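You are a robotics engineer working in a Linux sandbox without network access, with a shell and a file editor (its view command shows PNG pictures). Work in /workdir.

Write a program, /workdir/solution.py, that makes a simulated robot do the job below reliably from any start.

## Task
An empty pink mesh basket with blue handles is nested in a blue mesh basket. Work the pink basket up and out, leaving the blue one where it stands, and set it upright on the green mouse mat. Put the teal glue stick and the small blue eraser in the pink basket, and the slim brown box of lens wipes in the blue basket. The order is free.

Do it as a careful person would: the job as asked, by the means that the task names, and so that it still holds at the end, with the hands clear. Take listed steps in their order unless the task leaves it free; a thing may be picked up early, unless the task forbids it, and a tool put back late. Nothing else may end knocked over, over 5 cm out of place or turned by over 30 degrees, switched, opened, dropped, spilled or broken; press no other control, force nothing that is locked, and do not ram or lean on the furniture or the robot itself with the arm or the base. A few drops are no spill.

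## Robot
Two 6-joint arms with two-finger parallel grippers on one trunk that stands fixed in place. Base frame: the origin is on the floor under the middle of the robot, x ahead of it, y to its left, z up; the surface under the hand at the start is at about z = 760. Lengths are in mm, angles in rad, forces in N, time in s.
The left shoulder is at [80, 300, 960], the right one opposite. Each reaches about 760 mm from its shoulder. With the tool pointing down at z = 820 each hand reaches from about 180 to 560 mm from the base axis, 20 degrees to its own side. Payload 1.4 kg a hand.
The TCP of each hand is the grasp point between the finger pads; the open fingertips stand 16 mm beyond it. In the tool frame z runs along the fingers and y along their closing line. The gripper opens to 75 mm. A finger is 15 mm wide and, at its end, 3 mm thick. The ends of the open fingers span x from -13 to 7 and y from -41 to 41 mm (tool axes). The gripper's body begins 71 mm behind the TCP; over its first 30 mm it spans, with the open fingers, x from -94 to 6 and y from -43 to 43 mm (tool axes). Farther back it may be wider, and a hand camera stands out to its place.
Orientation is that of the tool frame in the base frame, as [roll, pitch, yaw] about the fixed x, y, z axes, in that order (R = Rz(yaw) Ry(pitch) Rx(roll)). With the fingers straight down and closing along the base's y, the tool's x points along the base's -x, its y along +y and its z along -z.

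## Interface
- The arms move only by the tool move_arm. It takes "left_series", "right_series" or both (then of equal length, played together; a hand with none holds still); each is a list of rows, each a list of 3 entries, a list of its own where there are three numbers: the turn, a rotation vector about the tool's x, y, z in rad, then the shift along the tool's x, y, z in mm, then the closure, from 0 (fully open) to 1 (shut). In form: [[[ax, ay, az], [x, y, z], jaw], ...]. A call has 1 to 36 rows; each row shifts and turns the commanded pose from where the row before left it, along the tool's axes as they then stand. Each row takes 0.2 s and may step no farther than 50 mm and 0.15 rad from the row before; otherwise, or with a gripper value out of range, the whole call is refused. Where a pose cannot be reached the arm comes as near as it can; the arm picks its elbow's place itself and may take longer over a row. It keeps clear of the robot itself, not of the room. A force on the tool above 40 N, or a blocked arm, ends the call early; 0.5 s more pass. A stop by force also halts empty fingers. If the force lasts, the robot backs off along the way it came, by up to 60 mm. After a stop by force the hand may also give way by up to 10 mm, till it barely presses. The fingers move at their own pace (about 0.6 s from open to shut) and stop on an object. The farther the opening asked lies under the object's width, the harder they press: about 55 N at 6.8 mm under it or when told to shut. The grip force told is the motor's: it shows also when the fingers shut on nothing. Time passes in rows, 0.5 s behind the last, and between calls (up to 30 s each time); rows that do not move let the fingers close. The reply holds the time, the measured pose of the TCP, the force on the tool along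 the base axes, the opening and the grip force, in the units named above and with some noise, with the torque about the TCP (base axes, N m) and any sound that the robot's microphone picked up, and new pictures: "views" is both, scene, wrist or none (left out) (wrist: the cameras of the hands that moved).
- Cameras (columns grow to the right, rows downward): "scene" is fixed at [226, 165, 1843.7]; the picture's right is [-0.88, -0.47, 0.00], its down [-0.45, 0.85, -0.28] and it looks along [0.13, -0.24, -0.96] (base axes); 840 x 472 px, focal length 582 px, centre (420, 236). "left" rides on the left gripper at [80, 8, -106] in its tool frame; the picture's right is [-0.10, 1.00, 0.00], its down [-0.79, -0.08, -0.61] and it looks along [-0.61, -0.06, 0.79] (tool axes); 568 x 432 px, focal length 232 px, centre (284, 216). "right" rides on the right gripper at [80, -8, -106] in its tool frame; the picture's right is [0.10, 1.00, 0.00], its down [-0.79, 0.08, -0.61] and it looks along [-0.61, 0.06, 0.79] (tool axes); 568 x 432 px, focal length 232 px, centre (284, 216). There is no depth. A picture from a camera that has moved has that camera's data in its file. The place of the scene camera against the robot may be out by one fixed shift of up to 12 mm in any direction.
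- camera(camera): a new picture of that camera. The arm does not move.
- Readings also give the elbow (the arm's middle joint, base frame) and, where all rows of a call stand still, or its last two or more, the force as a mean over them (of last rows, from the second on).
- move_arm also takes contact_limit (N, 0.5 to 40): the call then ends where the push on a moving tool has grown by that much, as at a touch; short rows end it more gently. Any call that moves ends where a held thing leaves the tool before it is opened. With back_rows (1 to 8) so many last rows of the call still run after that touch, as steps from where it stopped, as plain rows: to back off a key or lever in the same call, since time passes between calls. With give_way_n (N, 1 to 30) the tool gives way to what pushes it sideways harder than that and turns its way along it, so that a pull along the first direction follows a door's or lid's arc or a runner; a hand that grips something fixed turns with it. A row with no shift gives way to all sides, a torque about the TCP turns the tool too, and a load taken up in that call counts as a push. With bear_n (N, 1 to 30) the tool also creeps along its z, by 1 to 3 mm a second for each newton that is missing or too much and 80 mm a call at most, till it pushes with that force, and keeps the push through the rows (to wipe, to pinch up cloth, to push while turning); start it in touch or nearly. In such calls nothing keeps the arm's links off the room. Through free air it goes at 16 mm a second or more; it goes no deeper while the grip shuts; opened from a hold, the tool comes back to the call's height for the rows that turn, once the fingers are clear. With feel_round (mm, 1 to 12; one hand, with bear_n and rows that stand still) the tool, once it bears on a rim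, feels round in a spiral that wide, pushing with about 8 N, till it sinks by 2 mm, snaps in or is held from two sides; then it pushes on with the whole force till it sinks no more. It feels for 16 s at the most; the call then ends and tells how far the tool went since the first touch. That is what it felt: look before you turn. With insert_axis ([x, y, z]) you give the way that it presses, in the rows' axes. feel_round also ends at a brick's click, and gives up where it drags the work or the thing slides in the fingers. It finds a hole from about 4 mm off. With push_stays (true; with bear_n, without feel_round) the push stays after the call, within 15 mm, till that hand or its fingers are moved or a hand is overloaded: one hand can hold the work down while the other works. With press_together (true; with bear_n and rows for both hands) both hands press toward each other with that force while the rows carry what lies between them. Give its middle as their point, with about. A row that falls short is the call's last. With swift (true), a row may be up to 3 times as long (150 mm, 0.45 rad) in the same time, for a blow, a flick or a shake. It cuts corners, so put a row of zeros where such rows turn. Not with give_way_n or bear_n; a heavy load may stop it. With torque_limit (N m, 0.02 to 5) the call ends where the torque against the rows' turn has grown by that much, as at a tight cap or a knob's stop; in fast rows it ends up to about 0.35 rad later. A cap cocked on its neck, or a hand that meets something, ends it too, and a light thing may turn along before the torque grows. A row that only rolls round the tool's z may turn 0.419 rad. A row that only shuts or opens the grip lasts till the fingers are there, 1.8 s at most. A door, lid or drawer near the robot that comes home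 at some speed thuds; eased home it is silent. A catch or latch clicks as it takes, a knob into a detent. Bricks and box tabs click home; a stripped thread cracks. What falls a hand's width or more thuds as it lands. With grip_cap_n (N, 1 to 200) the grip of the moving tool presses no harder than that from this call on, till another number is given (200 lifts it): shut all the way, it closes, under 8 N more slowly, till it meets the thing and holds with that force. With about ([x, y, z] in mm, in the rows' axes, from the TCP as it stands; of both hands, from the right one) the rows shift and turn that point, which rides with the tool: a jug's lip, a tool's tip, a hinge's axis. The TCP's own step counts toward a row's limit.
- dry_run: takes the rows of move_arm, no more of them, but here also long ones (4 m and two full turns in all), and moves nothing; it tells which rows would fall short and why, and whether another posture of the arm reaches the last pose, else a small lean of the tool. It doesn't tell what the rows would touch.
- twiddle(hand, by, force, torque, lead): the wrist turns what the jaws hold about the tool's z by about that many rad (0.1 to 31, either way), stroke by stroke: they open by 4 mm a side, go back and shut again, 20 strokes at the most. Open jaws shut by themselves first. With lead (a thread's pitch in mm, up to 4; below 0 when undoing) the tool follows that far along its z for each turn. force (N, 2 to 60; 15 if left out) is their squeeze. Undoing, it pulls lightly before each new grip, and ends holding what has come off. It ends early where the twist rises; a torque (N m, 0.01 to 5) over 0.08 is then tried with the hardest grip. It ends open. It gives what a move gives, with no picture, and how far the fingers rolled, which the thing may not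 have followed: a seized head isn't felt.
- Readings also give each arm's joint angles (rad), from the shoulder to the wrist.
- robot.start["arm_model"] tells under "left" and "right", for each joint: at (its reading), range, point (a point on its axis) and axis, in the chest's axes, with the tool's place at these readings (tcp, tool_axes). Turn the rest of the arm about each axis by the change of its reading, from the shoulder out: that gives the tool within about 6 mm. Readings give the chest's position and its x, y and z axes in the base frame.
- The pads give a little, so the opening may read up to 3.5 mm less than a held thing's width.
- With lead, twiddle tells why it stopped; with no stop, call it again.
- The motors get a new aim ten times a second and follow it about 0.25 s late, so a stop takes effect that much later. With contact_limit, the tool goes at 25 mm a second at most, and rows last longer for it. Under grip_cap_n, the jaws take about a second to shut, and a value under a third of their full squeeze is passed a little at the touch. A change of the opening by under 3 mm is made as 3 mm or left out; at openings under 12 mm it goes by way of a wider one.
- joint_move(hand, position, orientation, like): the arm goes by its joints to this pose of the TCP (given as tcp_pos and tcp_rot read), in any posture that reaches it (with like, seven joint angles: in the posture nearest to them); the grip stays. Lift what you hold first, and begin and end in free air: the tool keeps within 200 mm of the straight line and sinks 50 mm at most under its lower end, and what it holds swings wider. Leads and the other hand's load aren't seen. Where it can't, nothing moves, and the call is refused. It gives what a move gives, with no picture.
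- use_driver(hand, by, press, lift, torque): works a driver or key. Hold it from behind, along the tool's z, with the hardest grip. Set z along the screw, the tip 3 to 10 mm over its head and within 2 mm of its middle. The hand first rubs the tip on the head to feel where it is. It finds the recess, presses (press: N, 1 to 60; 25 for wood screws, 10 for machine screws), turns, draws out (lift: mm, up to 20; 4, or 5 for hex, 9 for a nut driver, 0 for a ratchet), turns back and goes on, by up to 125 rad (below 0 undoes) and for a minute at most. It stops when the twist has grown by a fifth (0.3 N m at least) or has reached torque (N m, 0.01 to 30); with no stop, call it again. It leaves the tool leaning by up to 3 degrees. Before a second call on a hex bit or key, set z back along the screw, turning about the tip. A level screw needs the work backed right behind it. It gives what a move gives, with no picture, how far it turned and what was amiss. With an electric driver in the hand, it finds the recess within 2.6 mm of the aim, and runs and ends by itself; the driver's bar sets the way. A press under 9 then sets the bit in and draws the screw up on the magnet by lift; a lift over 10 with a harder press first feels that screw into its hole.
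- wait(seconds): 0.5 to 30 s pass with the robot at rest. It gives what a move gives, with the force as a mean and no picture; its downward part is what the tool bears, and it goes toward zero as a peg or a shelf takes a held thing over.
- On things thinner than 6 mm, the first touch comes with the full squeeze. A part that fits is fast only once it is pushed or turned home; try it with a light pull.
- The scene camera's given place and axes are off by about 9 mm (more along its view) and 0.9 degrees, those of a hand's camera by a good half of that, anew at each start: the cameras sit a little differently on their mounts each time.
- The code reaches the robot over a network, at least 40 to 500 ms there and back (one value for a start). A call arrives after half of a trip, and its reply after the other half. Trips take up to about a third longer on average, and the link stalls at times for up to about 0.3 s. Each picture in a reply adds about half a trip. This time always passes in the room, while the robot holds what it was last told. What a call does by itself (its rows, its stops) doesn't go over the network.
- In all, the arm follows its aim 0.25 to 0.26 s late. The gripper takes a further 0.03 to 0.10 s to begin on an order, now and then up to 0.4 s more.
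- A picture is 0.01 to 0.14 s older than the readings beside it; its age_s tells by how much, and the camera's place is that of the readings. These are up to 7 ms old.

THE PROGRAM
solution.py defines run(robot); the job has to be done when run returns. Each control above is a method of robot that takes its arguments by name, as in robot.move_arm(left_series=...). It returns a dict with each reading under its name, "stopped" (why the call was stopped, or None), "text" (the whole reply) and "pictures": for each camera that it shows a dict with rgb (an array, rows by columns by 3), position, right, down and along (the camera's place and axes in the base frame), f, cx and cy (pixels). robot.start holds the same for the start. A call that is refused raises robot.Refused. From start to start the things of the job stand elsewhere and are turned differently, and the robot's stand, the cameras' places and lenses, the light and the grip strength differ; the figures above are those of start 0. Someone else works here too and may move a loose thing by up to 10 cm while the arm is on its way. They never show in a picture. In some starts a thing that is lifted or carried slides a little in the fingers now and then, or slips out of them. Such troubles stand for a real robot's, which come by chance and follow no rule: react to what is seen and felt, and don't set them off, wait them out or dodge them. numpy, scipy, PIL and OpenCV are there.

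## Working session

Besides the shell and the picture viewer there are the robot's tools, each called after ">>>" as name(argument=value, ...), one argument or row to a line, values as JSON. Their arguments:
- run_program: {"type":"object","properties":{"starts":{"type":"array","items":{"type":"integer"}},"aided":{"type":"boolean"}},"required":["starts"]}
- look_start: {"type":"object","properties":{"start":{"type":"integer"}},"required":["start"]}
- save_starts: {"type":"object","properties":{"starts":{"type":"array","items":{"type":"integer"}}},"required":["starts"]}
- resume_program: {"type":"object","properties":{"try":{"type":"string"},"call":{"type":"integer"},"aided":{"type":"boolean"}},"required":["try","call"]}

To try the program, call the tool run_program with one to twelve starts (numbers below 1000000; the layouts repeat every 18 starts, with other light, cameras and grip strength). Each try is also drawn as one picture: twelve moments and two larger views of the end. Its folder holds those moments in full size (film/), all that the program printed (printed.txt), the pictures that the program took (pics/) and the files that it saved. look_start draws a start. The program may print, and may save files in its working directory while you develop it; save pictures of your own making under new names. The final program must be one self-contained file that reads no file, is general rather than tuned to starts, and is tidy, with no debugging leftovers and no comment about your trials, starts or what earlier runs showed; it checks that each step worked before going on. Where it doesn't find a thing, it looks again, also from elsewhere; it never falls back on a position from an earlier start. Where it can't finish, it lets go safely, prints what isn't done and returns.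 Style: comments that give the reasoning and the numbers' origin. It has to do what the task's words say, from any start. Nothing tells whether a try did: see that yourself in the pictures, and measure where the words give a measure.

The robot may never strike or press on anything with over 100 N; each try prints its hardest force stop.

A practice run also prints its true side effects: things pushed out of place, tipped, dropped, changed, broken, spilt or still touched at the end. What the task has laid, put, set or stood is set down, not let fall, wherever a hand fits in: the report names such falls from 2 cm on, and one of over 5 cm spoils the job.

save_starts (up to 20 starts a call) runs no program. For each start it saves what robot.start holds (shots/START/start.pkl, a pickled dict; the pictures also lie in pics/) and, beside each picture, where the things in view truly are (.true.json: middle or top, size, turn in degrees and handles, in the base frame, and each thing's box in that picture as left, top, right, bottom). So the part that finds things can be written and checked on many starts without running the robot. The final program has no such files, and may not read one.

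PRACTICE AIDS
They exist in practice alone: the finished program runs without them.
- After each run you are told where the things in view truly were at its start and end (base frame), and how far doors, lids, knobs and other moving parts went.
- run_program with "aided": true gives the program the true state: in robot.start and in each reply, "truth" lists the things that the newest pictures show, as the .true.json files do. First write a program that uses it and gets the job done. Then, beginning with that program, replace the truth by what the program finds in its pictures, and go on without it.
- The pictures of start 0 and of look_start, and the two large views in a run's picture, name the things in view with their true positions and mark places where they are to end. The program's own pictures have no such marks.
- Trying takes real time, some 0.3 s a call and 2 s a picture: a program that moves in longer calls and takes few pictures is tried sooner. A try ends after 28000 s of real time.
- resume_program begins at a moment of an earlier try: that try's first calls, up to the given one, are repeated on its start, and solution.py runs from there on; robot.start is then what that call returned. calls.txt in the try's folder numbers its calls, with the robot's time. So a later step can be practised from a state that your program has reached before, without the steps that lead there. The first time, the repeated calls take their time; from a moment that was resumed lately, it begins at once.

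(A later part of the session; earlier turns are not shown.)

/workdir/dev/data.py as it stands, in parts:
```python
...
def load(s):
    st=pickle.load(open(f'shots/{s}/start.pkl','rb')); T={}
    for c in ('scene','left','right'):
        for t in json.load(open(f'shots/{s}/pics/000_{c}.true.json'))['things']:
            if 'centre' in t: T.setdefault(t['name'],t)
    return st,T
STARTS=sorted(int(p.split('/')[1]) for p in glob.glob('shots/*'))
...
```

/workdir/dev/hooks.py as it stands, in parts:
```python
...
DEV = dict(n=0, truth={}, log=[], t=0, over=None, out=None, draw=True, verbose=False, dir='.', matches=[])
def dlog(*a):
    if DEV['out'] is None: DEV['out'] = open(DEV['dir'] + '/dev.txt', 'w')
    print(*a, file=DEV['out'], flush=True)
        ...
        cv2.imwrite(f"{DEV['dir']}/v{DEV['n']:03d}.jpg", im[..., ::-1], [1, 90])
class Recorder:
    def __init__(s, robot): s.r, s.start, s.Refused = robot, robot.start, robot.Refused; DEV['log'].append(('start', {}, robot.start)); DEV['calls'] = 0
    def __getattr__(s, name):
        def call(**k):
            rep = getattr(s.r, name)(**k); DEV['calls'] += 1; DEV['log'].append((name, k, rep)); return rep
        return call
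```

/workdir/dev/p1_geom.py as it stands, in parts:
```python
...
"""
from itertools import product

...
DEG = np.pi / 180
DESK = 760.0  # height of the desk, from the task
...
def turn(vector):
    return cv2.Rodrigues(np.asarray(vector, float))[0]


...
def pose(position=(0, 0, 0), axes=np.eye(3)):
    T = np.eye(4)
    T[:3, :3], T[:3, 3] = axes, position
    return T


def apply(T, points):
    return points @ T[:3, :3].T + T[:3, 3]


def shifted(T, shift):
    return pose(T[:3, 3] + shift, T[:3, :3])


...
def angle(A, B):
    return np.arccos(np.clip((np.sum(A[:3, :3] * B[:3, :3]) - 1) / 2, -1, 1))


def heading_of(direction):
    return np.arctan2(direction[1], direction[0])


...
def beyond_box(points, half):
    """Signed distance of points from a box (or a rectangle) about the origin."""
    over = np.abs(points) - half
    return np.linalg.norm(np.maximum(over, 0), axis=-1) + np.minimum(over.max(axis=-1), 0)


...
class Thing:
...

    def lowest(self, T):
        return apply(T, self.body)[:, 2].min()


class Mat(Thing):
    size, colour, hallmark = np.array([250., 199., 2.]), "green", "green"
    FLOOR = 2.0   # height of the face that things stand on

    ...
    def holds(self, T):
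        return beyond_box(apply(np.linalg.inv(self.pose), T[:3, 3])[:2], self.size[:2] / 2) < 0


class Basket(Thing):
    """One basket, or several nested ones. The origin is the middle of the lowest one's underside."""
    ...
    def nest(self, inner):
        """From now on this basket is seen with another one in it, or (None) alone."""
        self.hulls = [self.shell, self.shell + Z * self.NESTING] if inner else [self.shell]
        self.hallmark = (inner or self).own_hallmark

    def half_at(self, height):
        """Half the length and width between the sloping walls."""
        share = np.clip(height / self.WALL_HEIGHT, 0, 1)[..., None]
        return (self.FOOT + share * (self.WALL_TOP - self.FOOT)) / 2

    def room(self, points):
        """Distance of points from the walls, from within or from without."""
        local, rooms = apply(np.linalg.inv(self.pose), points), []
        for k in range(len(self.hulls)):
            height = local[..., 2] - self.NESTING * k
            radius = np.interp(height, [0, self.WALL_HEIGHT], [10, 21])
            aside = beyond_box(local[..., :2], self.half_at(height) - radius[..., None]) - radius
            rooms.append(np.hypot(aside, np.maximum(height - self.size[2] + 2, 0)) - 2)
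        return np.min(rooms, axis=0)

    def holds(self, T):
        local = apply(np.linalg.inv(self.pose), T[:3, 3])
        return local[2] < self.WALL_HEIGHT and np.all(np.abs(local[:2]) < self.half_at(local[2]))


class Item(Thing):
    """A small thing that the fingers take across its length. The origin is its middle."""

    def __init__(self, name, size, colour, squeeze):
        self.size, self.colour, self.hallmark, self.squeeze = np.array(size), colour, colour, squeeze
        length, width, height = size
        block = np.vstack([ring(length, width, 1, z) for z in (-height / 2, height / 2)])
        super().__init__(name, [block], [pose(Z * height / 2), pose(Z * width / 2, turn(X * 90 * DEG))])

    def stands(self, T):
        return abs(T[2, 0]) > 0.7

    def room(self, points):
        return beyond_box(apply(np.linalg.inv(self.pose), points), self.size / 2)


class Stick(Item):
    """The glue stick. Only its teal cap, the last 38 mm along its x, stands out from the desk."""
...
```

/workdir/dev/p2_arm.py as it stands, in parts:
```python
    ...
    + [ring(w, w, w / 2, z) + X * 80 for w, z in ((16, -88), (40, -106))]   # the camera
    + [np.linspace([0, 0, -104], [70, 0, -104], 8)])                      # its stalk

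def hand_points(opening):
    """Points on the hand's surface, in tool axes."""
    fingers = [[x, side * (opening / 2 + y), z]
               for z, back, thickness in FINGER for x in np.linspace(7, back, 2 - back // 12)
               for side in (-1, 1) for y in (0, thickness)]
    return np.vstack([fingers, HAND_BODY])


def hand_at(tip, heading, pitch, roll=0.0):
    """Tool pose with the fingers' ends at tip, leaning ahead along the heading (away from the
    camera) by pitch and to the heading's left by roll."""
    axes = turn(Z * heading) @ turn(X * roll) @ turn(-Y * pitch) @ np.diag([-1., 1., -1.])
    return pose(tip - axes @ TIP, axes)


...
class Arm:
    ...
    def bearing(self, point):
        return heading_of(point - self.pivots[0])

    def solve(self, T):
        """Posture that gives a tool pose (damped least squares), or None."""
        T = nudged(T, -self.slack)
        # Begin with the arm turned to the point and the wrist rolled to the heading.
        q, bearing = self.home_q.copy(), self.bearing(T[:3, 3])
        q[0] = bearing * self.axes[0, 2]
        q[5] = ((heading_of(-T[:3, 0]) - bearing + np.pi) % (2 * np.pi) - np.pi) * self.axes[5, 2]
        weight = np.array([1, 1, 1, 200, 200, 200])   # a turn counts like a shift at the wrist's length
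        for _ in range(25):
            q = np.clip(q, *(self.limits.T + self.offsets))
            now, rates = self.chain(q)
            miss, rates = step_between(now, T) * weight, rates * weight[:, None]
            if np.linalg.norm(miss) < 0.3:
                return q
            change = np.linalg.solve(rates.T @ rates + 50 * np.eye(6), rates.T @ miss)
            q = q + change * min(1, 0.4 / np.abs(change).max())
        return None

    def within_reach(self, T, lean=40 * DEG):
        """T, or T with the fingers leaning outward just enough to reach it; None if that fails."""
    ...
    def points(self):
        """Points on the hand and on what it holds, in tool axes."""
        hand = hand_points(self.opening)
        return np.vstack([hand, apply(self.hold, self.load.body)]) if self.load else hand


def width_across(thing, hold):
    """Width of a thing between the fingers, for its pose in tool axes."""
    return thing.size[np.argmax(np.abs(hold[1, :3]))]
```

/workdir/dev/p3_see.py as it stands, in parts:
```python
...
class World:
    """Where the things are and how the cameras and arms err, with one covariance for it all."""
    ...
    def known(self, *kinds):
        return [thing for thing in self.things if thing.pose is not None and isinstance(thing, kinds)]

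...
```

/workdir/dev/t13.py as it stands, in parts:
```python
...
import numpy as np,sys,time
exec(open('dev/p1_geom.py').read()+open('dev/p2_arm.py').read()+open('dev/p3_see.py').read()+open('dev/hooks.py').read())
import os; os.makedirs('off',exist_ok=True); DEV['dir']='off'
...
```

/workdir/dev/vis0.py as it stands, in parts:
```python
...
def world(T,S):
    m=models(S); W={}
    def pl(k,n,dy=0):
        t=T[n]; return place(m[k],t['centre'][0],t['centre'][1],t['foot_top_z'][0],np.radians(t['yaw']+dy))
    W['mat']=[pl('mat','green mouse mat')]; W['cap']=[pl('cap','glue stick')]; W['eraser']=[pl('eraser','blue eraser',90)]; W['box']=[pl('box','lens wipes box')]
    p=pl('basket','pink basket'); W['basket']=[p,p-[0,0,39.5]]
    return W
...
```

```bash
cd /workdir && cat > dev/p4_job.py <<'EOF'

# ---------------------------------------------------------------- choosing grips and places

ENOUGH = 15.0   # room round the hand beyond which more is no gain; errors are about 3 mm
TIGHT = 3.0     # least room with which a move is made


def opening_for(thing, hold):
    """Opening on the way in: 11 mm to spare on either side, more round a wall with its handle."""
    return 40.0 if isinstance(thing, Basket) else width_across(thing, hold) + 22


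def grips_on(thing):
    """(cost, tool pose) of the ways to take a thing; a cost of 1 is worth 1 mm of room."""
    T = thing.pose
    if isinstance(thing, Basket):
        # Pinch a wall of the top basket 25 mm under the rim, with the fingers along its slope. The
        # long walls carry the handles' hinges, so the short ones come first.
        top, depth = shifted(T, Z * thing.NESTING * (len(thing.hulls) - 1)), thing.size[2] - 25
        for axis, side, way, pitch in product((0, 1), (-1, 1), (-1, 1), (20, 28, 36, 44)):
            slope = np.arctan((thing.WALL_TOP - thing.FOOT)[axis] / 2 / thing.WALL_HEIGHT)
            outward = side * top[:3, axis]
            tip = top[:3, 3] + outward * thing.half_at(np.array(depth))[axis] + Z * depth
            yield 8 * axis + (pitch - 20) / 8, hand_at(tip, heading_of(outward) + way * 90 * DEG,
                                                       pitch * DEG, way * slope)
    elif thing.stands(T):
        # Take the top 28 mm. At 30 degrees the wedge of the finger points straight down.
        for heading, pitch in product(range(0, 360, 15), (30, 22, 38)):
            yield abs(pitch - 30) / 4, hand_at(T[:3, 3] + Z * (thing.size[0] / 2 - 28), heading * DEG, pitch * DEG)
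    else:
        # At 22 degrees both the fingers' flare and the camera clear the rim when set into a basket.
        for way, along, pitch, roll in product((1, -1), (0, -0.18, 0.18), (22, 15, 30, 38), (0, -9, 9)):
            tool = hand_at(T[:3, 3] + T[:3, 0] * along * thing.size[0], heading_of(way * T[:3, 0]),
                           pitch * DEG, roll * DEG)
            tips = apply(tool, hand_points(opening_for(thing, np.linalg.inv(tool) @ T)))[:, 2].min()
            cost = abs(pitch - 22) / 5 + abs(roll) / 2 + abs(along) * thing.size[0] / 4
            yield cost, shifted(tool, Z * (thing.lowest(T) + 3 - tips))


def spots_on(target, thing):
    """(cost, x, y) of the spots for a thing's middle, in the target's axes."""
    if isinstance(target, Mat):   # 30 mm off the middle, the whole foot is still on the mat
        return [(np.hypot(x, y) / 12, x, y) for x, y in product(range(-30, 31, 15), repeat=2)]
    spots = product((0, -7, 7, -14, 14, -22, 22, -30, 30, -38, 38), (0, -8, 8, -16, 16))
    # The eraser keeps out of the middle, which leaves the other end for the glue stick.
    return [(np.hypot(x, y) / 30 + thing.shares * max(0, 16 - abs(x)) / 2, x, y) for x, y in spots]


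def clouds(tools, points):
    """The points in tool axes, at each of several tool poses."""
    tools = np.asarray(tools)
    return points @ tools[:, :3, :3].transpose(0, 2, 1) + tools[:, None, :3, 3]


class Planner:
    def __init__(self, world):
        self.world = world

    def room(self, tools, points, ignored):
        """Least room for the points on the way straight down to each tool pose."""
        cloud = clouds(tools, points)
        return np.min([self.world.room(cloud + Z * rise, ignored) for rise in (0, 25, 55)], axis=0)

    def grips(self, thing, ignored=()):
        """(merit, room, arm, tool pose) of the grips within reach, the best first."""
        costs, tools = zip(*grips_on(thing))
        hand = hand_points(opening_for(thing, np.linalg.inv(tools[0]) @ thing.pose))
        rooms = self.room(tools, hand, [thing, *ignored])
        merits = np.minimum(rooms, ENOUGH) - costs
        options = []
        for merit, room, tool, arm in ((*grip, arm) for grip in zip(merits, rooms, tools) for arm in self.world.arms):
            # The nearer arm, with its wrist straight, is the steadier one.
            twist = np.arccos(-tool[:2, 0] @ turn(Z * arm.bearing(tool[:3, 3]))[:2, 0] / np.hypot(*tool[:2, 0]) * 0.999)
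            options.append((merit - twist - np.linalg.norm(tool[:2, 3] - arm.pivots[0, :2]) / 50, room, arm, tool))
        for option in sorted(options, key=lambda option: -option[0]):
            _, room, arm, tool = option
            if room > TIGHT and arm.solve(tool) is not None and arm.solve(shifted(tool, Z * 40)) is not None:
                yield option

    def place(self, arm, thing, rest, hold, target, ignored=()):
        """(merit, tool pose) of the best way to set a held thing down on the target, or None.
        With no target, that is on a free spot of the desk."""
        base, spots = (target.pose, spots_on(target, thing)) if target else self.free_spots()
        to_tool = rest @ np.linalg.inv(hold)
        costs, tools = [], []
        for yaw in range(0, 360, 90 if isinstance(thing, Basket) else 15):
            level = base @ pose(Z * (target.FLOOR if target else 0), turn(Z * yaw * DEG)) @ to_tool
            # A flat thing may come down a little aslant, where the arm can't hold it level.
            tool = arm.within_reach(level, 16 * DEG if rest[2, 3] < 20 and isinstance(thing, Item) else 0)
            if tool is None:
                tool = level
            tool = shifted(tool, Z * (thing.lowest(level @ hold) - thing.lowest(tool @ hold)))
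            extra = angle(tool, level) / (3 * DEG) + angle(tool, arm.home)
            costs += [cost + extra for cost, _, _ in spots]
            tools += [shifted(tool, base[:3, :2] @ [x, y]) for _, x, y in spots]
        costs, tools, ignored = np.array(costs), np.array(tools), [thing, *ignored]
        # The load may come 5 mm closer than the hand, as the sloping walls guide it. A basket keeps
        # wider of other things, which the hand has to get at later.
        wanted = 45 if isinstance(thing, Basket) else ENOUGH
        rooms = self.world.room(clouds(tools, apply(hold, thing.body)), ignored) + 5
        merits = np.minimum(rooms, wanted) * ENOUGH / wanted - costs
        hand = hand_points(width_across(thing, hold) + 12 if isinstance(thing, Item) else 40)
        best = None
        for i in np.argsort(-merits):
            if best and merits[i] < best[0]:
                break
            if rooms[i] > TIGHT:
                room = self.room(tools[i:i + 1], hand, ignored)[0]
                merit = min(merits[i], room - costs[i])
                if room > TIGHT and (not best or merit > best[0]) and arm.solve(tools[i]) is not None:
                    best = merit, tools[i]
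        return best

    def free_spots(self):
        """A base pose and spots on the bare desk, in the strip where the things were seen to stand."""
        xs = [thing.pose[0, 3] for thing in self.world.known(Item, Basket)]
        base = pose([(min(xs) + max(xs)) / 2, 0, DESK])
        spots = [(0, x, y) for x, y in product(np.linspace(-0.5, 0.5, 4) * np.ptp(xs), range(-450, 451, 50))]
        return base, [spot for spot in spots if not any(
            other.holds(shifted(base, [*spot[1:], 0])) for other in self.world.known(Mat, Basket))]

    def transfer(self, thing, seen_as, target, ignored=()):
        """(arm, tool pose) of the best grip with which the thing can also be set down, or None."""
        T = seen_as.pose if thing is seen_as else shifted(seen_as.pose, Z * Basket.NESTING)
        options = []
        for merit, _, arm, tool in self.grips(seen_as, ignored):
            if len(options) == 4:
                break
            place = self.place(arm, thing, thing.rest_at(T), np.linalg.inv(tool) @ T, target, ignored)
            if place:
                options.append((merit + place[0], arm, tool))
        dev_plan(thing, options)  #DEV
        return max(options, key=lambda option: option[0])[1:] if options else None
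EOF
python3 - <<'EOF'
p='/workdir/dev/p1_geom.py'; s=open(p).read()
s=s.replace('''        return apply(T, self.body)[:, 2].min()
''','''        return apply(T, self.body)[:, 2].min()

    def rest_at(self, T):
        """The one of its rests that is most like T."""
        return max(self.rests, key=lambda rest: rest[2, :3] @ T[2, :3])
''')
s=s.replace('''    def __init__(self, name, size, colour, squeeze):
        self.size, self.colour, self.hallmark, self.squeeze = np.array(size), colour, colour, squeeze
''','''    def __init__(self, name, size, colour, squeeze, shares=False):
        self.size, self.colour, self.hallmark = np.array(size), colour, colour
        self.squeeze = squeeze   # N
        self.shares = shares     # another thing is to follow it into its basket
''')
s=s.replace('''    def lowest(self, T):''','''    def stands(self, T):
        return abs(T[2, 0]) > 0.7

    def lowest(self, T):''').replace('''    def stands(self, T):
        return abs(T[2, 0]) > 0.7

    def room''','''    def room''')
open(p,'w').write(s)
p='/workdir/dev/hooks.py'; s=open(p).read()
s=s.replace("class Recorder:",'''def dev_hpr(T):
    z = T[:3, 2]; h = heading_of(np.cross(T[:3, 1], Z)); zz = turn(-Z * h) @ z
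    return f"{np.round(T[:3,3]).astype(int)} h{h/DEG:.0f} p{np.arctan2(zz[0], np.hypot(zz[1], zz[2]))/DEG:.0f} r{np.arctan2(zz[1], -zz[2])/DEG:.0f}"
def dev_plan(thing, options):
    dlog('  PLAN', thing.name, ' | '.join(f"{m:.1f} {a.side[0]} {dev_hpr(T)}" for m, a, T in sorted(options, key=lambda o: -o[0])[:2]))
class Recorder:''')
open(p,'w').write(s)
EOF
cat > dev/t16.py <<'EOF'
from data import load,STARTS
import numpy as np,sys,time,pickle
exec(''.join(open(f'dev/{n}.py').read() for n in('p1_geom','p2_arm','p3_see','p4_job','hooks')))
DEV['dir']='off'
class R: pass
for s in (list(map(int,sys.argv[1:])) or range(18)):
    st,T=load(s); T2=load(s+18)[1]; T={**T2,**T}; r=R(); r.start=st
    arms=[Arm(r,h) for h in('right','left')]
    mat,blue,pink,box,er,stick=things=[Mat(),Basket('blue basket','slate'),Basket('pink basket','pink'),Item('box of lens wipes',(112.,36.,17.),'brown',10),Item('eraser',(56.,27.,16.),'blue',15,True),Stick()]
    w=World(r,arms,things); P=Planner(w); blue.nest(pink)
    def at(n,dy=0): t=T[n]; return pose([*t['centre'][:2],DESK],turn(Z*(t['yaw']+dy)*DEG))
    mat.pose=at('green mouse mat'); blue.pose=at('blue basket' if 'blue basket' in T else 'pink basket'); box.pose=at('lens wipes box')@box.rests[0]; er.pose=at('blue eraser',90)@er.rests[0]; stick.pose=at('glue stick')@stick.rests[0]
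    print('==',s)
    for thing,seen,target in((pink,blue,mat),(er,er,pink),(stick,stick,pink),(box,box,blue)):
        t0=time.process_time(); p=P.transfer(thing,seen,target)
        if not p: print('  ',thing.name,'NO PLAN'); continue
        arm,tool=p; T0=seen.pose if seen is thing else shifted(seen.pose,Z*40); hold=np.linalg.inv(tool)@T0
        r1=P.room([tool],hand_points(opening_for(thing,hold)),[seen])[0]
        m,pl=P.place(arm,thing,thing.rest_at(T0),hold,target)
        r2=P.room([pl],hand_points(40),[thing])[0]; r3=w.room(apply(pl@hold,thing.body),[thing])
        thing.pose=pl@hold; tilt=np.arccos(np.abs(thing.pose[2,:3]).max())/DEG
        if thing is pink: blue.nest(None)
        print(f"   {thing.name[:5]} {arm.side[0]} {dev_hpr(tool)} room {r1:.0f} -> {dev_hpr(pl)} rooms {r2:.0f} {r3:.0f} at {np.round(apply(np.linalg.inv(target.pose),thing.pose[:3,3])[:2])} tilt {tilt:.0f} t={time.process_time()-t0:.1f}")
EOF
timeout 500 python3 dev/t16.py 0 1 2 3 5 11 15 17
```

```text
== 0
   pink  r [485 -79 874] h0 p20 r14 room 100 -> [ 535 -359  836] h-0 p20 r14 rooms 58 72 at [0. 0.] tilt 0 t=2.5
   erase r [ 366 -188  780] h-40 p22 r0 room 32 -> [ 540 -252  785] h-90 p22 r0 rooms 9 9 at [-22.   0.] tilt 0 t=3.7
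   glue  r [ 384 -314  843] h0 p30 r0 room 63 -> [ 532 -310  848] h2 p30 r-0 rooms 21 12 at [30.  0.] tilt 0 t=1.0
   box o l [502 233 780] h-71 p30 r-0 room 80 -> [482   0 783] h0 p30 r-0 rooms 11 4 at [0. 0.] tilt 0 t=2.0
== 1
   pink  r [532  22 873] h0 p28 r14 room 85 -> [ 582 -258  835] h-0 p28 r14 rooms 95 60 at [0. 0.] tilt 0 t=2.6
   erase r [ 426 -305  780] h15 p30 r-0 room 56 -> [ 590 -194  785] h-0 p30 r-0 rooms 10 8 at [14.  8.] tilt 0 t=4.0
   glue  r [ 449 -108  843] h30 p30 r-0 room 42 -> [ 582 -158  848] h-2 p30 r0 rooms 27 10 at [-22.   0.] tilt nan t=1.0
   box o l [498 358 780] h80 p30 r0 room 42 -> [532 100 783] h-0 p30 r0 rooms 11 4 at [0. 0.] tilt 0 t=2.0
== 2
   pink  l [435 179 874] h0 p20 r-14 room 100 -> [ 485 -101  836] h0 p20 r-14 rooms 55 100 at [0. 0.] tilt 0 t=0.3
   erase r [339 -88 780] h65 p30 r-0 room 17 -> [ 490 -166  785] h-0 p30 r-0 rooms 10 8 at [-14.   8.] tilt 0 t=4.1
   glue  r [312   6 843] h45 p30 r-0 room 39 -> [ 482 -202  848] h2 p30 r0 rooms 27 10 at [22.  0.] tilt 0 t=19.8
   box o l [384 381 780] h-16 p30 r0 room 100 -> [432 100 783] h-0 p30 r-0 rooms 11 4 at [0. 0.] tilt 0 t=1.9
== 3
   pink  r [485  21 874] h0 p20 r14 room 70 -> [ 535 -259  836] h-0 p20 r14 rooms 100 58 at [0. 0.] tilt 0 t=0.8
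   erase r [ 399 -193  780] h9 p30 r-0 room 14 -> [ 540 -194  785] h-0 p30 r-0 rooms 10 8 at [14.  8.] tilt 0 t=4.4
   glue  r [380 -33 843] h45 p30 r-0 room 54 -> [ 532 -158  848] h-0 p30 r-0 rooms 28 11 at [-22.   0.] tilt 0 t=1.0
   box o l [455 416 780] h17 p30 r0 room 100 -> [482 100 783] h-0 p30 r-0 rooms 11 4 at [0. 0.] tilt 0 t=2.0
== 5
   pink  l [435 179 874] h0 p20 r-14 room 90 -> [ 485 -101  836] h0 p20 r-14 rooms 18 53 at [0. 0.] tilt 0 t=0.4
   erase r [ 324 -131  780] h45 p22 r0 room 22 -> [ 490 -208  785] h90 p22 r0 rooms 9 9 at [22.  0.] tilt 0 t=3.9
   glue  r [429 -38 843] h30 p30 r-0 room 22 -> [ 482 -149  848] h-5 p30 r0 rooms 20 12 at [-30.   0.] tilt 0 t=0.9
   box o l [475 294 780] h49 p15 r0 room 20 -> [420 100 783] h-0 p15 r-0 rooms 6 1 at [  0. -16.] tilt 0 t=2.3
== 11
   pink  r [485 -29 874] h0 p20 r14 room 100 -> [ 535 -309  836] h-0 p20 r14 rooms 100 80 at [0. 0.] tilt 0 t=1.3
   erase r [ 374 -270  780] h75 p30 r0 room 13 -> [ 540 -226  785] h90 p30 r0 rooms 9 9 at [-22.   0.] tilt 0 t=4.3
   glue  r [ 376 -193  843] h15 p30 r-0 room 64 -> [ 532 -261  848] h4 p30 r0 rooms 20 12 at [30.  0.] tilt 0 t=0.9
   box o l [511 198 780] h66 p22 r0 room 15 -> [468  50 783] h-0 p22 r0 rooms 6 1 at [  0. -16.] tilt 0 t=2.1
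== 15
   pink  r [535 -29 874] h0 p20 r14 room 67 -> [ 585 -309  836] h-0 p20 r14 rooms 100 86 at [0. 0.] tilt 0 t=2.7
   erase r [ 427 -249  780] h54 p30 r0 room 29 -> [ 590 -216  785] h-0 p30 r-0 rooms 10 8 at [-14.   8.] tilt 0 t=4.2
   glue  r [441 -50 843] h30 p30 r-0 room 27 -> [ 582 -252  848] h-1 p30 r-0 rooms 28 11 at [22.  0.] tilt 0 t=1.0
   box o l [465 231 780] h26 p30 r0 room 46 -> [532  50 783] h-0 p30 r-0 rooms 11 4 at [0. 0.] tilt 0 t=2.2
== 17
   pink  r [485 -79 874] h0 p20 r14 room 86 -> [ 535 -359  836] h-0 p20 r14 rooms 100 48 at [0. 0.] tilt 0 t=2.4
   erase r [ 407 -282  785] h-73 p22 r9 room 18 -> [ 526 -260  790] h-0 p22 r9 rooms 7 8 at [-22.  -8.] tilt 0 t=4.2
   glue  r [ 410 -209  843] h15 p30 r-0 room 35 -> [ 532 -295  848] h6 p30 r-0 rooms 33 11 at [14.  0.] tilt 0 t=1.0
   box o l [436 251 780] h26 p30 r0 room 100 -> [482   0 783] h-0 p30 r-0 rooms 11 4 at [0. 0.] tilt 0 t=2.1/workdir/dev/t16.py:21: RuntimeWarning: invalid value encountered in arccos
  thing.pose=pl@hold; tilt=np.arccos(np.abs(thing.pose[2,:3]).max())/DEG
```

```bash
cd /workdir && python3 - <<'EOF'
p='dev/p4_job.py'; s=open(p).read()
a=s.index("        options = []\n        for merit, room, tool, arm in"); b=s.index("    def free_spots")
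s=s[:a]+'''        options = [(merit - arm.strain(tool), arm, tool) for merit, room, tool in zip(merits, rooms, tools)
                   for arm in self.world.arms if room > TIGHT]
        for merit, arm, tool in sorted(options, key=lambda option: -option[0]):
            if arm.solve(tool) is not None and arm.solve(shifted(tool, Z * 40)) is not None:
                yield merit, arm, tool

    def place(self, arm, thing, rest, hold, target, ignored=()):
        """(merit, tool pose) of the best way to set a held thing down on the target, or None.
        With no target, that is on a free spot of the desk."""
        base, spots = (target.pose @ pose(Z * target.FLOOR), spots_on(target, thing)) if target else self.free_spots()
        is_basket, ignored = isinstance(thing, Basket), [thing, *ignored]
        candidates = list(product(range(0, 360, 90 if is_basket else 30), spots))
        tools = np.array([base @ pose([x, y, 0], turn(Z * yaw * DEG)) @ rest @ np.linalg.inv(hold)
                          for yaw, (_, x, y) in candidates])
        costs = np.array([spot[0] + arm.strain(tool) for (_, spot), tool in zip(candidates, tools)])
        load = clouds(tools, apply(hold, thing.body))
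        rooms = self.world.room(load, ignored)
        if isinstance(target, Basket):   # the load may come 5 mm closer to the walls, whose slope guides it
            rooms = np.minimum(self.world.room(load, ignored + [target]), target.depth_within(load).min(axis=1) + 5)
        # A basket keeps wider of other things, which the hand has to get at later.
        merits = np.minimum(rooms / (3 if is_basket else 1), ENOUGH) - costs
        hand = hand_points(opening_for(thing, hold) - 8)
        # A flat thing may come down a little aslant, where the arm can't hold it level.
        lean = 0 if is_basket or thing.stands(rest) else 16 * DEG
        best, misses = (-np.inf, None), Counter()
        for i in np.argsort(-merits):
            yaw = candidates[i][0]
            if merits[i] < best[0] or rooms[i] < TIGHT or misses[yaw] > 3:
                continue
            if self.room(tools[i:i + 1], hand, ignored)[0] < max(TIGHT, best[0] + costs[i]):
                continue
            tool = arm.within_reach(tools[i], lean)
            if tool is None:
                misses[yaw] += 1
                continue
            tool = shifted(tool, Z * (base[2, 3] - thing.lowest(tool @ hold)))
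            room = self.room([tool], hand, ignored)[0]
            merit = min(merits[i], room - costs[i]) - angle(tool, tools[i]) / (3 * DEG)
            if room > TIGHT and merit > best[0]:
                best = merit, tool
        return None if best[1] is None else best

'''+s[b:]
s=s.replace('"""(merit, room, arm, tool pose) of','"""(merit, arm, tool pose) of').replace("for merit, _, arm, tool in self.grips","for merit, arm, tool in self.grips")
open(p,'w').write(s)
p='dev/p1_geom.py'; s=open(p).read()
s=s.replace("from itertools import product","from collections import Counter\nfrom itertools import product")
a=s.index("    def half_at"); b=s.index("class Item")
s=s[:a]+'''    def half_at(self, height):
        """Half the length and width between the sloping walls."""
        share = np.clip(height / self.WALL_HEIGHT, 0, 1)[..., None]
        return (self.FOOT + share * (self.WALL_TOP - self.FOOT)) / 2

    def depth_within(self, points):
        """How far points lie inside the walls, measured level; below zero outside."""
        local = apply(np.linalg.inv(self.pose), points)
        radius = np.interp(local[..., 2], [0, self.WALL_HEIGHT], [10, 21])   # of the corners
        return radius - beyond_box(local[..., :2], self.half_at(local[..., 2]) - radius[..., None])

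    def room(self, points):
        """Distance of points from the walls, from within or from without; 2 mm is for their thickness."""
        above = points[..., 2] - self.pose[2, 3] - self.size[2] + 2
        return np.min([np.hypot(self.depth_within(points - Z * rise), np.maximum(above - rise, 0)) - 2
                       for rise in self.NESTING * np.arange(len(self.hulls))], axis=0)

    def holds(self, T):
        return T[2, 3] < self.pose[2, 3] + self.WALL_HEIGHT and self.depth_within(T[:3, 3]) > 0


'''+s[b:]
open(p,'w').write(s)
p='dev/p2_arm.py'; s=open(p).read()
s=s.replace("    + [np.linspace([0, 0, -104], [70, 0, -104], 8)])                      # its stalk","    + [np.linspace([0, y, -99], [70, y, -99], 8) for y in (-10, 0, 10)])    # its stalk")
s=s.replace('''    def solve(self, T):''','''    def twist(self, T):
        """How far a tool pose is turned from the direction in which the arm reaches out."""
        return (heading_of(-T[:3, 0]) - self.bearing(T[:3, 3]) + np.pi) % (2 * np.pi) - np.pi

    def strain(self, T):
        """A cost for a tool pose: the nearer arm, with its wrist straight, is the steadier one."""
        return abs(self.twist(T)) + np.linalg.norm(T[:2, 3] - self.pivots[0, :2]) / 50

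    def solve(self, T):''')
s=s.replace('''        q, bearing = self.home_q.copy(), self.bearing(T[:3, 3])
        q[0] = bearing * self.axes[0, 2]
        q[5] = ((heading_of(-T[:3, 0]) - bearing + np.pi) % (2 * np.pi) - np.pi) * self.axes[5, 2]
''','''        q = self.home_q.copy()
        q[0], q[5] = self.bearing(T[:3, 3]) * self.axes[0, 2], self.twist(T) * self.axes[5, 2]
''').replace("for _ in range(25):\n            q = np.clip","for _ in range(15):\n            q = np.clip")
open(p,'w').write(s)
EOF
sed -i 's/np.arccos(np.abs(thing.pose\[2,:3\]).max())/np.arccos(min(1,np.abs(thing.pose[2,:3]).max()))/' dev/t16.py
timeout 550 python3 dev/t16.py
```

```text
== 0
   pink  r [485 -79 874] h0 p20 r14 room 100 -> [ 535 -359  836] h-0 p20 r14 rooms 58 72 at [0. 0.] tilt 0 t=0.4
   erase r [ 365 -187  780] h-40 p30 r0 room 44 -> [ 540 -266  785] h-0 p30 r-0 rooms 10 8 at [-14.   8.] tilt 0 t=1.6
   glue  r [ 384 -314  843] h0 p30 r0 room 63 -> [ 516 -310  848] h2 p30 r-0 rooms 21 16 at [ 30. -16.] tilt 0 t=0.6
   box o l [503 231 780] h-71 p22 r0 room 69 -> [490   6 783] h-90 p22 r-0 rooms 9 3 at [-0.  0.] tilt 0 t=0.5
== 1
   pink  r [532  22 873] h0 p28 r14 room 85 -> [ 582 -258  835] h-0 p28 r14 rooms 95 60 at [0. 0.] tilt 0 t=0.5
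   erase r [ 426 -305  780] h15 p30 r-0 room 56 -> [ 590 -194  785] h-0 p30 r-0 rooms 10 8 at [14.  8.] tilt 0 t=1.8
   glue  r [ 448 -106  843] h15 p30 r-0 room 45 -> [ 566 -152  848] h13 p30 r-0 rooms 21 16 at [-30. -16.] tilt 0 t=0.6
   box o l [498 360 780] h80 p22 r-0 room 50 -> [540 106 783] h-90 p22 r-0 rooms 9 3 at [0. 0.] tilt 0 t=0.4
== 2
   pink  l [435 179 874] h0 p20 r-14 room 100 -> [ 485 -101  836] h0 p20 r-14 rooms 55 100 at [0. 0.] tilt 0 t=0.1
   erase r [339 -88 780] h65 p30 r-0 room 17 -> [ 490 -194  785] h-0 p30 r-0 rooms 10 8 at [14.  8.] tilt 0 t=1.7
   glue  r [314   5 843] h60 p30 r0 room 34 -> [ 466 -152  848] h17 p30 r0 rooms 20 16 at [-30. -16.] tilt 0 t=1.7
   box o l [386 381 780] h-16 p22 r0 room 100 -> [440 106 783] h-90 p22 r0 rooms 9 3 at [-0.  0.] tilt 0 t=0.5
== 3
   pink  r [485  21 874] h0 p20 r14 room 70 -> [ 535 -259  836] h-0 p20 r14 rooms 100 58 at [0. 0.] tilt 0 t=0.2
   erase r [ 399 -193  780] h9 p30 r-0 room 14 -> [ 540 -194  785] h-0 p30 r-0 rooms 10 8 at [14.  8.] tilt 0 t=2.0
   glue  r [379 -31 843] h30 p30 r-0 room 49 -> [ 516 -152  848] h15 p30 r-0 rooms 21 16 at [-30. -16.] tilt 0 t=0.7
   box o l [457 416 780] h17 p22 r0 room 100 -> [490 106 783] h-90 p22 r0 rooms 9 3 at [0. 0.] tilt 0 t=0.5
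== 4
   pink  r [485 -79 874] h0 p20 r14 room 91 -> [ 535 -359  836] h-0 p20 r14 rooms 100 67 at [0. 0.] tilt 0 t=0.4
   erase r [ 357 -366  780] h30 p30 r-0 room 56 -> [ 540 -294  785] h-0 p30 r-0 rooms 10 8 at [14.  8.] tilt 0 t=1.6
   glue  r [ 391 -202  843] h15 p30 r-0 room 51 -> [ 516 -250  848] h2 p30 r-0 rooms 22 16 at [-30. -16.] tilt 0 t=0.6
   box o l [513 205 780] h16 p22 r0 room 61 -> [490   6 783] h-90 p22 r-0 rooms 9 3 at [-0.  0.] tilt 0 t=0.5
== 5
   pink  l [435 179 874] h0 p20 r-14 room 90 -> [ 485 -101  836] h0 p20 r-14 rooms 18 53 at [0. 0.] tilt 0 t=0.1
   erase r [ 322 -133  780] h45 p30 r-0 room 31 -> [ 490 -194  785] h-0 p30 r0 rooms 10 8 at [14.  8.] tilt 0 t=1.6
   glue  r [429 -38 843] h30 p30 r-0 room 22 -> [ 467 -153  848] h25 p30 r0 rooms 17 16 at [-30. -16.] tilt 0 t=0.6
   box o l [475 294 780] h49 p15 r0 room 20 -> [440 104 783] h-90 p15 r0 rooms 8 3 at [0. 0.] tilt 0 t=0.4
== 6
   pink  r [485 -29 874] h0 p20 r14 room 100 -> [ 535 -309  836] h-0 p20 r14 rooms 100 90 at [0. 0.] tilt 0 t=0.3
   erase r [ 390 -353  780] h-10 p30 r-0 room 30 -> [ 540 -244  785] h-0 p30 r-0 rooms 10 8 at [14.  8.] tilt 0 t=1.6
   glue  r [ 366 -168  843] h15 p30 r-0 room 73 -> [ 516 -202  848] h12 p30 r-0 rooms 21 16 at [-30. -16.] tilt 0 t=0.6
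   box o l [363 138 785] h-89 p22 r9 room 20 -> [496  56 788] h-90 p22 r9 rooms 7 3 at [0. 8.] tilt 0 t=0.5
== 7
   pink  r [435 -79 874] h0 p20 r14 room 70 -> [ 485 -359  836] h-0 p20 r14 rooms 100 89 at [0. 0.] tilt 0 t=0.4
   erase r [ 309 -298  780] h87 p30 r0 room 65 -> [ 490 -294  785] h-0 p30 r-0 rooms 10 8 at [14.  8.] tilt 0 t=1.7
   glue  r [ 341 -153  843] h30 p30 r-0 room 52 -> [ 466 -252  848] h13 p30 r-0 rooms 21 16 at [-30. -16.] tilt 0 t=0.6
   box o l [471 170 780] h13 p22 r0 room 26 -> [440   6 783] h-90 p22 r0 rooms 9 3 at [0. 0.] tilt 0 t=0.5
== 8
   pink  l [435 179 874] h0 p20 r-14 room 100 -> [ 485 -101  836] h0 p20 r-14 rooms 47 100 at [0. 0.] tilt 0 t=0.1
   erase r [ 308 -182  780] h86 p30 r-0 room 56 -> [ 490 -194  785] h-0 p30 r0 rooms 10 8 at [14.  8.] tilt 0 t=1.6
   glue  r [320 -65 843] h45 p30 r-0 room 78 -> [ 467 -153  848] h22 p30 r0 rooms 18 16 at [-30. -16.] tilt 0 t=0.6
   box o l [369 410 780] h62 p22 r0 room 100 -> [440 106 783] h-90 p22 r-0 rooms 9 3 at [0. 0.] tilt 0 t=0.5
== 9
   pink  r [435 -29 874] h0 p20 r14 room 12 -> [ 485 -309  836] h-0 p20 r14 rooms 100 64 at [0. 0.] tilt 0 t=0.3
   erase r [326 -99 780] h-47 p30 r0 room 31 -> [ 490 -244  785] h-0 p30 r-0 rooms 10 8 at [14.  8.] tilt 0 t=2.6
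   glue  r [427 -81 843] h60 p30 r0 room 16 -> [ 466 -202  848] h17 p30 r-0 rooms 20 16 at [-30. -16.] tilt 0 t=0.7
   box o l [436 206 785] h49 p22 r-9 room 14 -> [434  56 788] h-90 p22 r-9 rooms 7 3 at [ 0. -8.] tilt 0 t=0.6
== 10
   pink  r [485  21 874] h0 p20 r14 room 68 -> [ 535 -259  836] h-0 p20 r14 rooms 100 90 at [0. 0.] tilt 0 t=0.2
   erase r [ 375 -276  780] h34 p30 r-0 room 44 -> [ 540 -194  785] h-0 p30 r-0 rooms 10 8 at [14.  8.] tilt 0 t=1.6
   glue  r [346  12 843] h45 p30 r-0 room 49 -> [ 517 -154  848] h28 p30 r-0 rooms 16 16 at [-30. -16.] tilt 0 t=3.0
   box o l [377 323 780] h35 p22 r0 room 96 -> [490 106 783] h-90 p22 r0 rooms 9 3 at [0. 0.] tilt 0 t=0.5
== 11
   pink  r [485 -29 874] h0 p20 r14 room 100 -> [ 535 -309  836] h-0 p20 r14 rooms 100 80 at [0. 0.] tilt 0 t=0.4
   erase r [ 376 -263  780] h75 p38 r-0 room 15 -> [ 546 -244  785] h-0 p38 r-0 rooms 9 -0 at [14. 16.] tilt 0 t=2.4
   glue  r [ 376 -193  843] h15 p30 r-0 room 64 -> [ 516 -203  848] h19 p30 r0 rooms 19 16 at [-30. -16.] tilt 0 t=0.7
   box o l [511 199 780] h66 p15 r-0 room 13 -> [490  54 783] h-90 p15 r0 rooms 8 3 at [0. 0.] tilt 0 t=0.4
== 12
   pink  r [485 -29 874] h0 p20 r14 room 39 -> [ 535 -309  836] h-0 p20 r14 rooms 100 92 at [0. 0.] tilt 0 t=0.4
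   erase r [ 364 -174  780] h-23 p30 r0 room 44 -> [ 540 -244  785] h-0 p30 r-0 rooms 10 8 at [14.  8.] tilt 0 t=1.7
   glue  r [422 -72 843] h45 p30 r-0 room 18 -> [ 516 -201  848] h6 p30 r-0 rooms 23 16 at [-30. -16.] tilt 0 t=0.7
   box o l [410 251 780] h-44 p22 r0 room 42 -> [490  56 783] h-90 p22 r-0 rooms 9 3 at [0. 0.] tilt 0 t=0.5
== 13
   pink  r [485 -29 874] h0 p20 r14 room 67 -> [ 535 -309  836] h-0 p20 r14 rooms 100 75 at [0. 0.] tilt 0 t=0.4
   erase r [ 382 -191  780] h-23 p30 r0 room 24 -> [ 540 -244  785] h-0 p30 r-0 rooms 10 8 at [14.  8.] tilt 0 t=1.8
   glue  r [356 -65 843] h30 p30 r-0 room 61 -> [ 516 -202  848] h14 p30 r0 rooms 21 16 at [-30. -16.] tilt 0 t=0.7
   box o l [514 290 780] h84 p22 r-0 room 26 -> [490  56 783] h-90 p22 r-0 rooms 9 3 at [0. 0.] tilt 0 t=0.4
== 14
   pink  r [435 -29 874] h0 p20 r14 room 100 -> [ 485 -309  836] h-0 p20 r14 rooms 100 50 at [0. 0.] tilt 0 t=0.2
   erase r [ 302 -129  784] h86 p15 r-9 room 17 -> [ 496 -246  789] h90 p15 r-9 rooms 7 9 at [22.  8.] tilt 0 t=3.2
   glue  r [ 356 -176  843] h15 p30 r-0 room 39 -> [ 466 -193  848] h10 p30 r-0 rooms 15 9 at [-38. -16.] tilt 0 t=0.7
   box o l [399 329 780] h71 p22 r0 room 77 -> [440  56 783] h-90 p22 r0 rooms 9 3 at [0. 0.] tilt 0 t=0.5
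== 15
   pink  r [535 -29 874] h0 p20 r14 room 67 -> [ 585 -309  836] h-0 p20 r14 rooms 100 86 at [0. 0.] tilt 0 t=0.5
   erase r [ 427 -249  780] h54 p30 r0 room 29 -> [ 590 -244  785] h-0 p30 r-0 rooms 10 8 at [14.  8.] tilt 0 t=1.9
   glue  r [442 -52 843] h45 p30 r-0 room 26 -> [ 566 -202  848] h14 p30 r-0 rooms 21 16 at [-30. -16.] tilt 0 t=0.7
   box o l [467 232 780] h26 p22 r-0 room 46 -> [540  56 783] h-90 p22 r-0 rooms 9 3 at [0. 0.] tilt 0 t=0.9
== 16
   pink  r [485  21 874] h0 p20 r14 room 79 -> [ 535 -259  836] h-0 p20 r14 rooms 100 66 at [0. 0.] tilt 0 t=0.2
   erase r [ 392 -127  780] h32 p30 r-0 room 12 -> [ 540 -194  785] h-0 p30 r-0 rooms 10 8 at [14.  8.] tilt 0 t=2.1
   glue  r [349  53 843] h45 p30 r-0 room 40 -> [ 517 -153  848] h25 p30 r-0 rooms 17 16 at [-30. -16.] tilt 0 t=5.7
   box o l [463 250 780] h100 p15 r0 room 19 -> [490 104 783] h-90 p15 r0 rooms 8 3 at [0. 0.] tilt 0 t=0.5
== 17
   pink  r [485 -79 874] h0 p20 r14 room 86 -> [ 535 -359  836] h-0 p20 r14 rooms 100 48 at [0. 0.] tilt 0 t=0.4
   erase r [ 407 -282  785] h-73 p22 r9 room 18 -> [ 526 -260  790] h-0 p22 r9 rooms 7 8 at [-22.  -8.] tilt 0 t=2.0
   glue  r [ 410 -209  843] h15 p30 r-0 room 35 -> [ 516 -303  848] h6 p30 r-0 rooms 24 16 at [ 22. -16.] tilt 0 t=0.7
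   box o l [438 252 780] h26 p22 r-0 room 100 -> [490   6 783] h-90 p22 r-0 rooms 9 3 at [0. 0.] tilt 0 t=0.5
```

```bash
cd /workdir && wc -l dev/p*.py && sed -n '1,200p' dev/p4_job.py
```

```text
  208 dev/p1_geom.py
  197 dev/p2_arm.py
  341 dev/p3_see.py
  131 dev/p4_job.py
  877 total

# ---------------------------------------------------------------- choosing grips and places

ENOUGH = 15.0   # room round the hand beyond which more is no gain; errors are about 3 mm
TIGHT = 3.0     # least room with which a move is made


def opening_for(thing, hold):
    """Opening on the way in: 11 mm to spare on either side, more round a wall with its handle."""
    return 40.0 if isinstance(thing, Basket) else width_across(thing, hold) + 22


def grips_on(thing):
    """(cost, tool pose) of the ways to take a thing; a cost of 1 is worth 1 mm of room."""
    T = thing.pose
    if isinstance(thing, Basket):
        # Pinch a wall of the top basket 25 mm under the rim, with the fingers along its slope. The
        # long walls carry the handles' hinges, so the short ones come first.
        top, depth = shifted(T, Z * thing.NESTING * (len(thing.hulls) - 1)), thing.size[2] - 25
        for axis, side, way, pitch in product((0, 1), (-1, 1), (-1, 1), (20, 28, 36, 44)):
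            slope = np.arctan((thing.WALL_TOP - thing.FOOT)[axis] / 2 / thing.WALL_HEIGHT)
            outward = side * top[:3, axis]
            tip = top[:3, 3] + outward * thing.half_at(np.array(depth))[axis] + Z * depth
            yield 8 * axis + (pitch - 20) / 8, hand_at(tip, heading_of(outward) + way * 90 * DEG,
                                                       pitch * DEG, way * slope)
    elif thing.stands(T):
        # Take the top 28 mm. At 30 degrees the wedge of the finger points straight down.
        for heading, pitch in product(range(0, 360, 15), (30, 22, 38)):
            yield abs(pitch - 30) / 4, hand_at(T[:3, 3] + Z * (thing.size[0] / 2 - 28), heading * DEG, pitch * DEG)
    else:
        # At 22 degrees both the fingers' flare and the camera clear the rim when set into a basket.
        for way, along, pitch, roll in product((1, -1), (0, -0.18, 0.18), (22, 15, 30, 38), (0, -9, 9)):
            tool = hand_at(T[:3, 3] + T[:3, 0] * along * thing.size[0], heading_of(way * T[:3, 0]),
                           pitch * DEG, roll * DEG)
            tips = apply(tool, hand_points(opening_for(thing, np.linalg.inv(tool) @ T)))[:, 2].min()
            cost = abs(pitch - 22) / 5 + abs(roll) / 2 + abs(along) * thing.size[0] / 4
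            yield cost, shifted(tool, Z * (thing.lowest(T) + 3 - tips))


def spots_on(target, thing):
    """(cost, x, y) of the spots for a thing's middle, in the target's axes."""
    if isinstance(target, Mat):   # 30 mm off the middle, the whole foot is still on the mat
        return [(np.hypot(x, y) / 12, x, y) for x, y in product(range(-30, 31, 15), repeat=2)]
    spots = product((0, -7, 7, -14, 14, -22, 22, -30, 30, -38, 38), (0, -8, 8, -16, 16))
    # The eraser keeps out of the middle, which leaves the other end for the glue stick.
    return [(np.hypot(x, y) / 30 + thing.shares * max(0, 16 - abs(x)) / 2, x, y) for x, y in spots]


def clouds(tools, points):
    """The points in tool axes, at each of several tool poses."""
    tools = np.asarray(tools)
    return points @ tools[:, :3, :3].transpose(0, 2, 1) + tools[:, None, :3, 3]


class Planner:
    def __init__(self, world):
        self.world = world

    def room(self, tools, points, ignored):
        """Least room for the points on the way straight down to each tool pose."""
        cloud = clouds(tools, points)
        return np.min([self.world.room(cloud + Z * rise, ignored) for rise in (0, 25, 55)], axis=0)

    def grips(self, thing, ignored=()):
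        """(merit, arm, tool pose) of the grips within reach, the best first."""
        costs, tools = zip(*grips_on(thing))
        hand = hand_points(opening_for(thing, np.linalg.inv(tools[0]) @ thing.pose))
        rooms = self.room(tools, hand, [thing, *ignored])
        merits = np.minimum(rooms, ENOUGH) - costs
        options = [(merit - arm.strain(tool), arm, tool) for merit, room, tool in zip(merits, rooms, tools)
                   for arm in self.world.arms if room > TIGHT]
        for merit, arm, tool in sorted(options, key=lambda option: -option[0]):
            if arm.solve(tool) is not None and arm.solve(shifted(tool, Z * 40)) is not None:
                yield merit, arm, tool

    def place(self, arm, thing, rest, hold, target, ignored=()):
        """(merit, tool pose) of the best way to set a held thing down on the target, or None.
        With no target, that is on a free spot of the desk."""
        base, spots = (target.pose @ pose(Z * target.FLOOR), spots_on(target, thing)) if target else self.free_spots()
        is_basket, ignored = isinstance(thing, Basket), [thing, *ignored]
        candidates = list(product(range(0, 360, 90 if is_basket else 30), spots))
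        tools = np.array([base @ pose([x, y, 0], turn(Z * yaw * DEG)) @ rest @ np.linalg.inv(hold)
                          for yaw, (_, x, y) in candidates])
        costs = np.array([spot[0] + arm.strain(tool) for (_, spot), tool in zip(candidates, tools)])
        load = clouds(tools, apply(hold, thing.body))
        rooms = self.world.room(load, ignored)
        if isinstance(target, Basket):   # the load may come 5 mm closer to the walls, whose slope guides it
            rooms = np.minimum(self.world.room(load, ignored + [target]), target.depth_within(load).min(axis=1) + 5)
        # A basket keeps wider of other things, which the hand has to get at later.
        merits = np.minimum(rooms / (3 if is_basket else 1), ENOUGH) - costs
        hand = hand_points(opening_for(thing, hold) - 8)
        # A flat thing may come down a little aslant, where the arm can't hold it level.
        lean = 0 if is_basket or thing.stands(rest) else 16 * DEG
        best, misses = (-np.inf, None), Counter()
        for i in np.argsort(-merits):
            yaw = candidates[i][0]
            if merits[i] < best[0] or rooms[i] < TIGHT or misses[yaw] > 3:
                continue
            if self.room(tools[i:i + 1], hand, ignored)[0] < max(TIGHT, best[0] + costs[i]):
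                continue
            tool = arm.within_reach(tools[i], lean)
            if tool is None:
                misses[yaw] += 1
                continue
            tool = shifted(tool, Z * (base[2, 3] - thing.lowest(tool @ hold)))
            room = self.room([tool], hand, ignored)[0]
            merit = min(merits[i], room - costs[i]) - angle(tool, tools[i]) / (3 * DEG)
            if room > TIGHT and merit > best[0]:
                best = merit, tool
        return None if best[1] is None else best

    def free_spots(self):
        """A base pose and spots on the bare desk, in the strip where the things were seen to stand."""
        xs = [thing.pose[0, 3] for thing in self.world.known(Item, Basket)]
        base = pose([(min(xs) + max(xs)) / 2, 0, DESK])
        spots = [(0, x, y) for x, y in product(np.linspace(-0.5, 0.5, 4) * np.ptp(xs), range(-450, 451, 50))]
        return base, [spot for spot in spots if not any(
            other.holds(shifted(base, [*spot[1:], 0])) for other in self.world.known(Mat, Basket))]

    def transfer(self, thing, seen_as, target, ignored=()):
        """(arm, tool pose) of the best grip with which the thing can also be set down, or None."""
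        T = seen_as.pose if thing is seen_as else shifted(seen_as.pose, Z * Basket.NESTING)
        options = []
        for merit, arm, tool in self.grips(seen_as, ignored):
            if len(options) == 4:
                break
            place = self.place(arm, thing, thing.rest_at(T), np.linalg.inv(tool) @ T, target, ignored)
            if place:
                options.append((merit + place[0], arm, tool))
        dev_plan(thing, options)  #DEV
        return max(options, key=lambda option: option[0])[1:] if options else None
```

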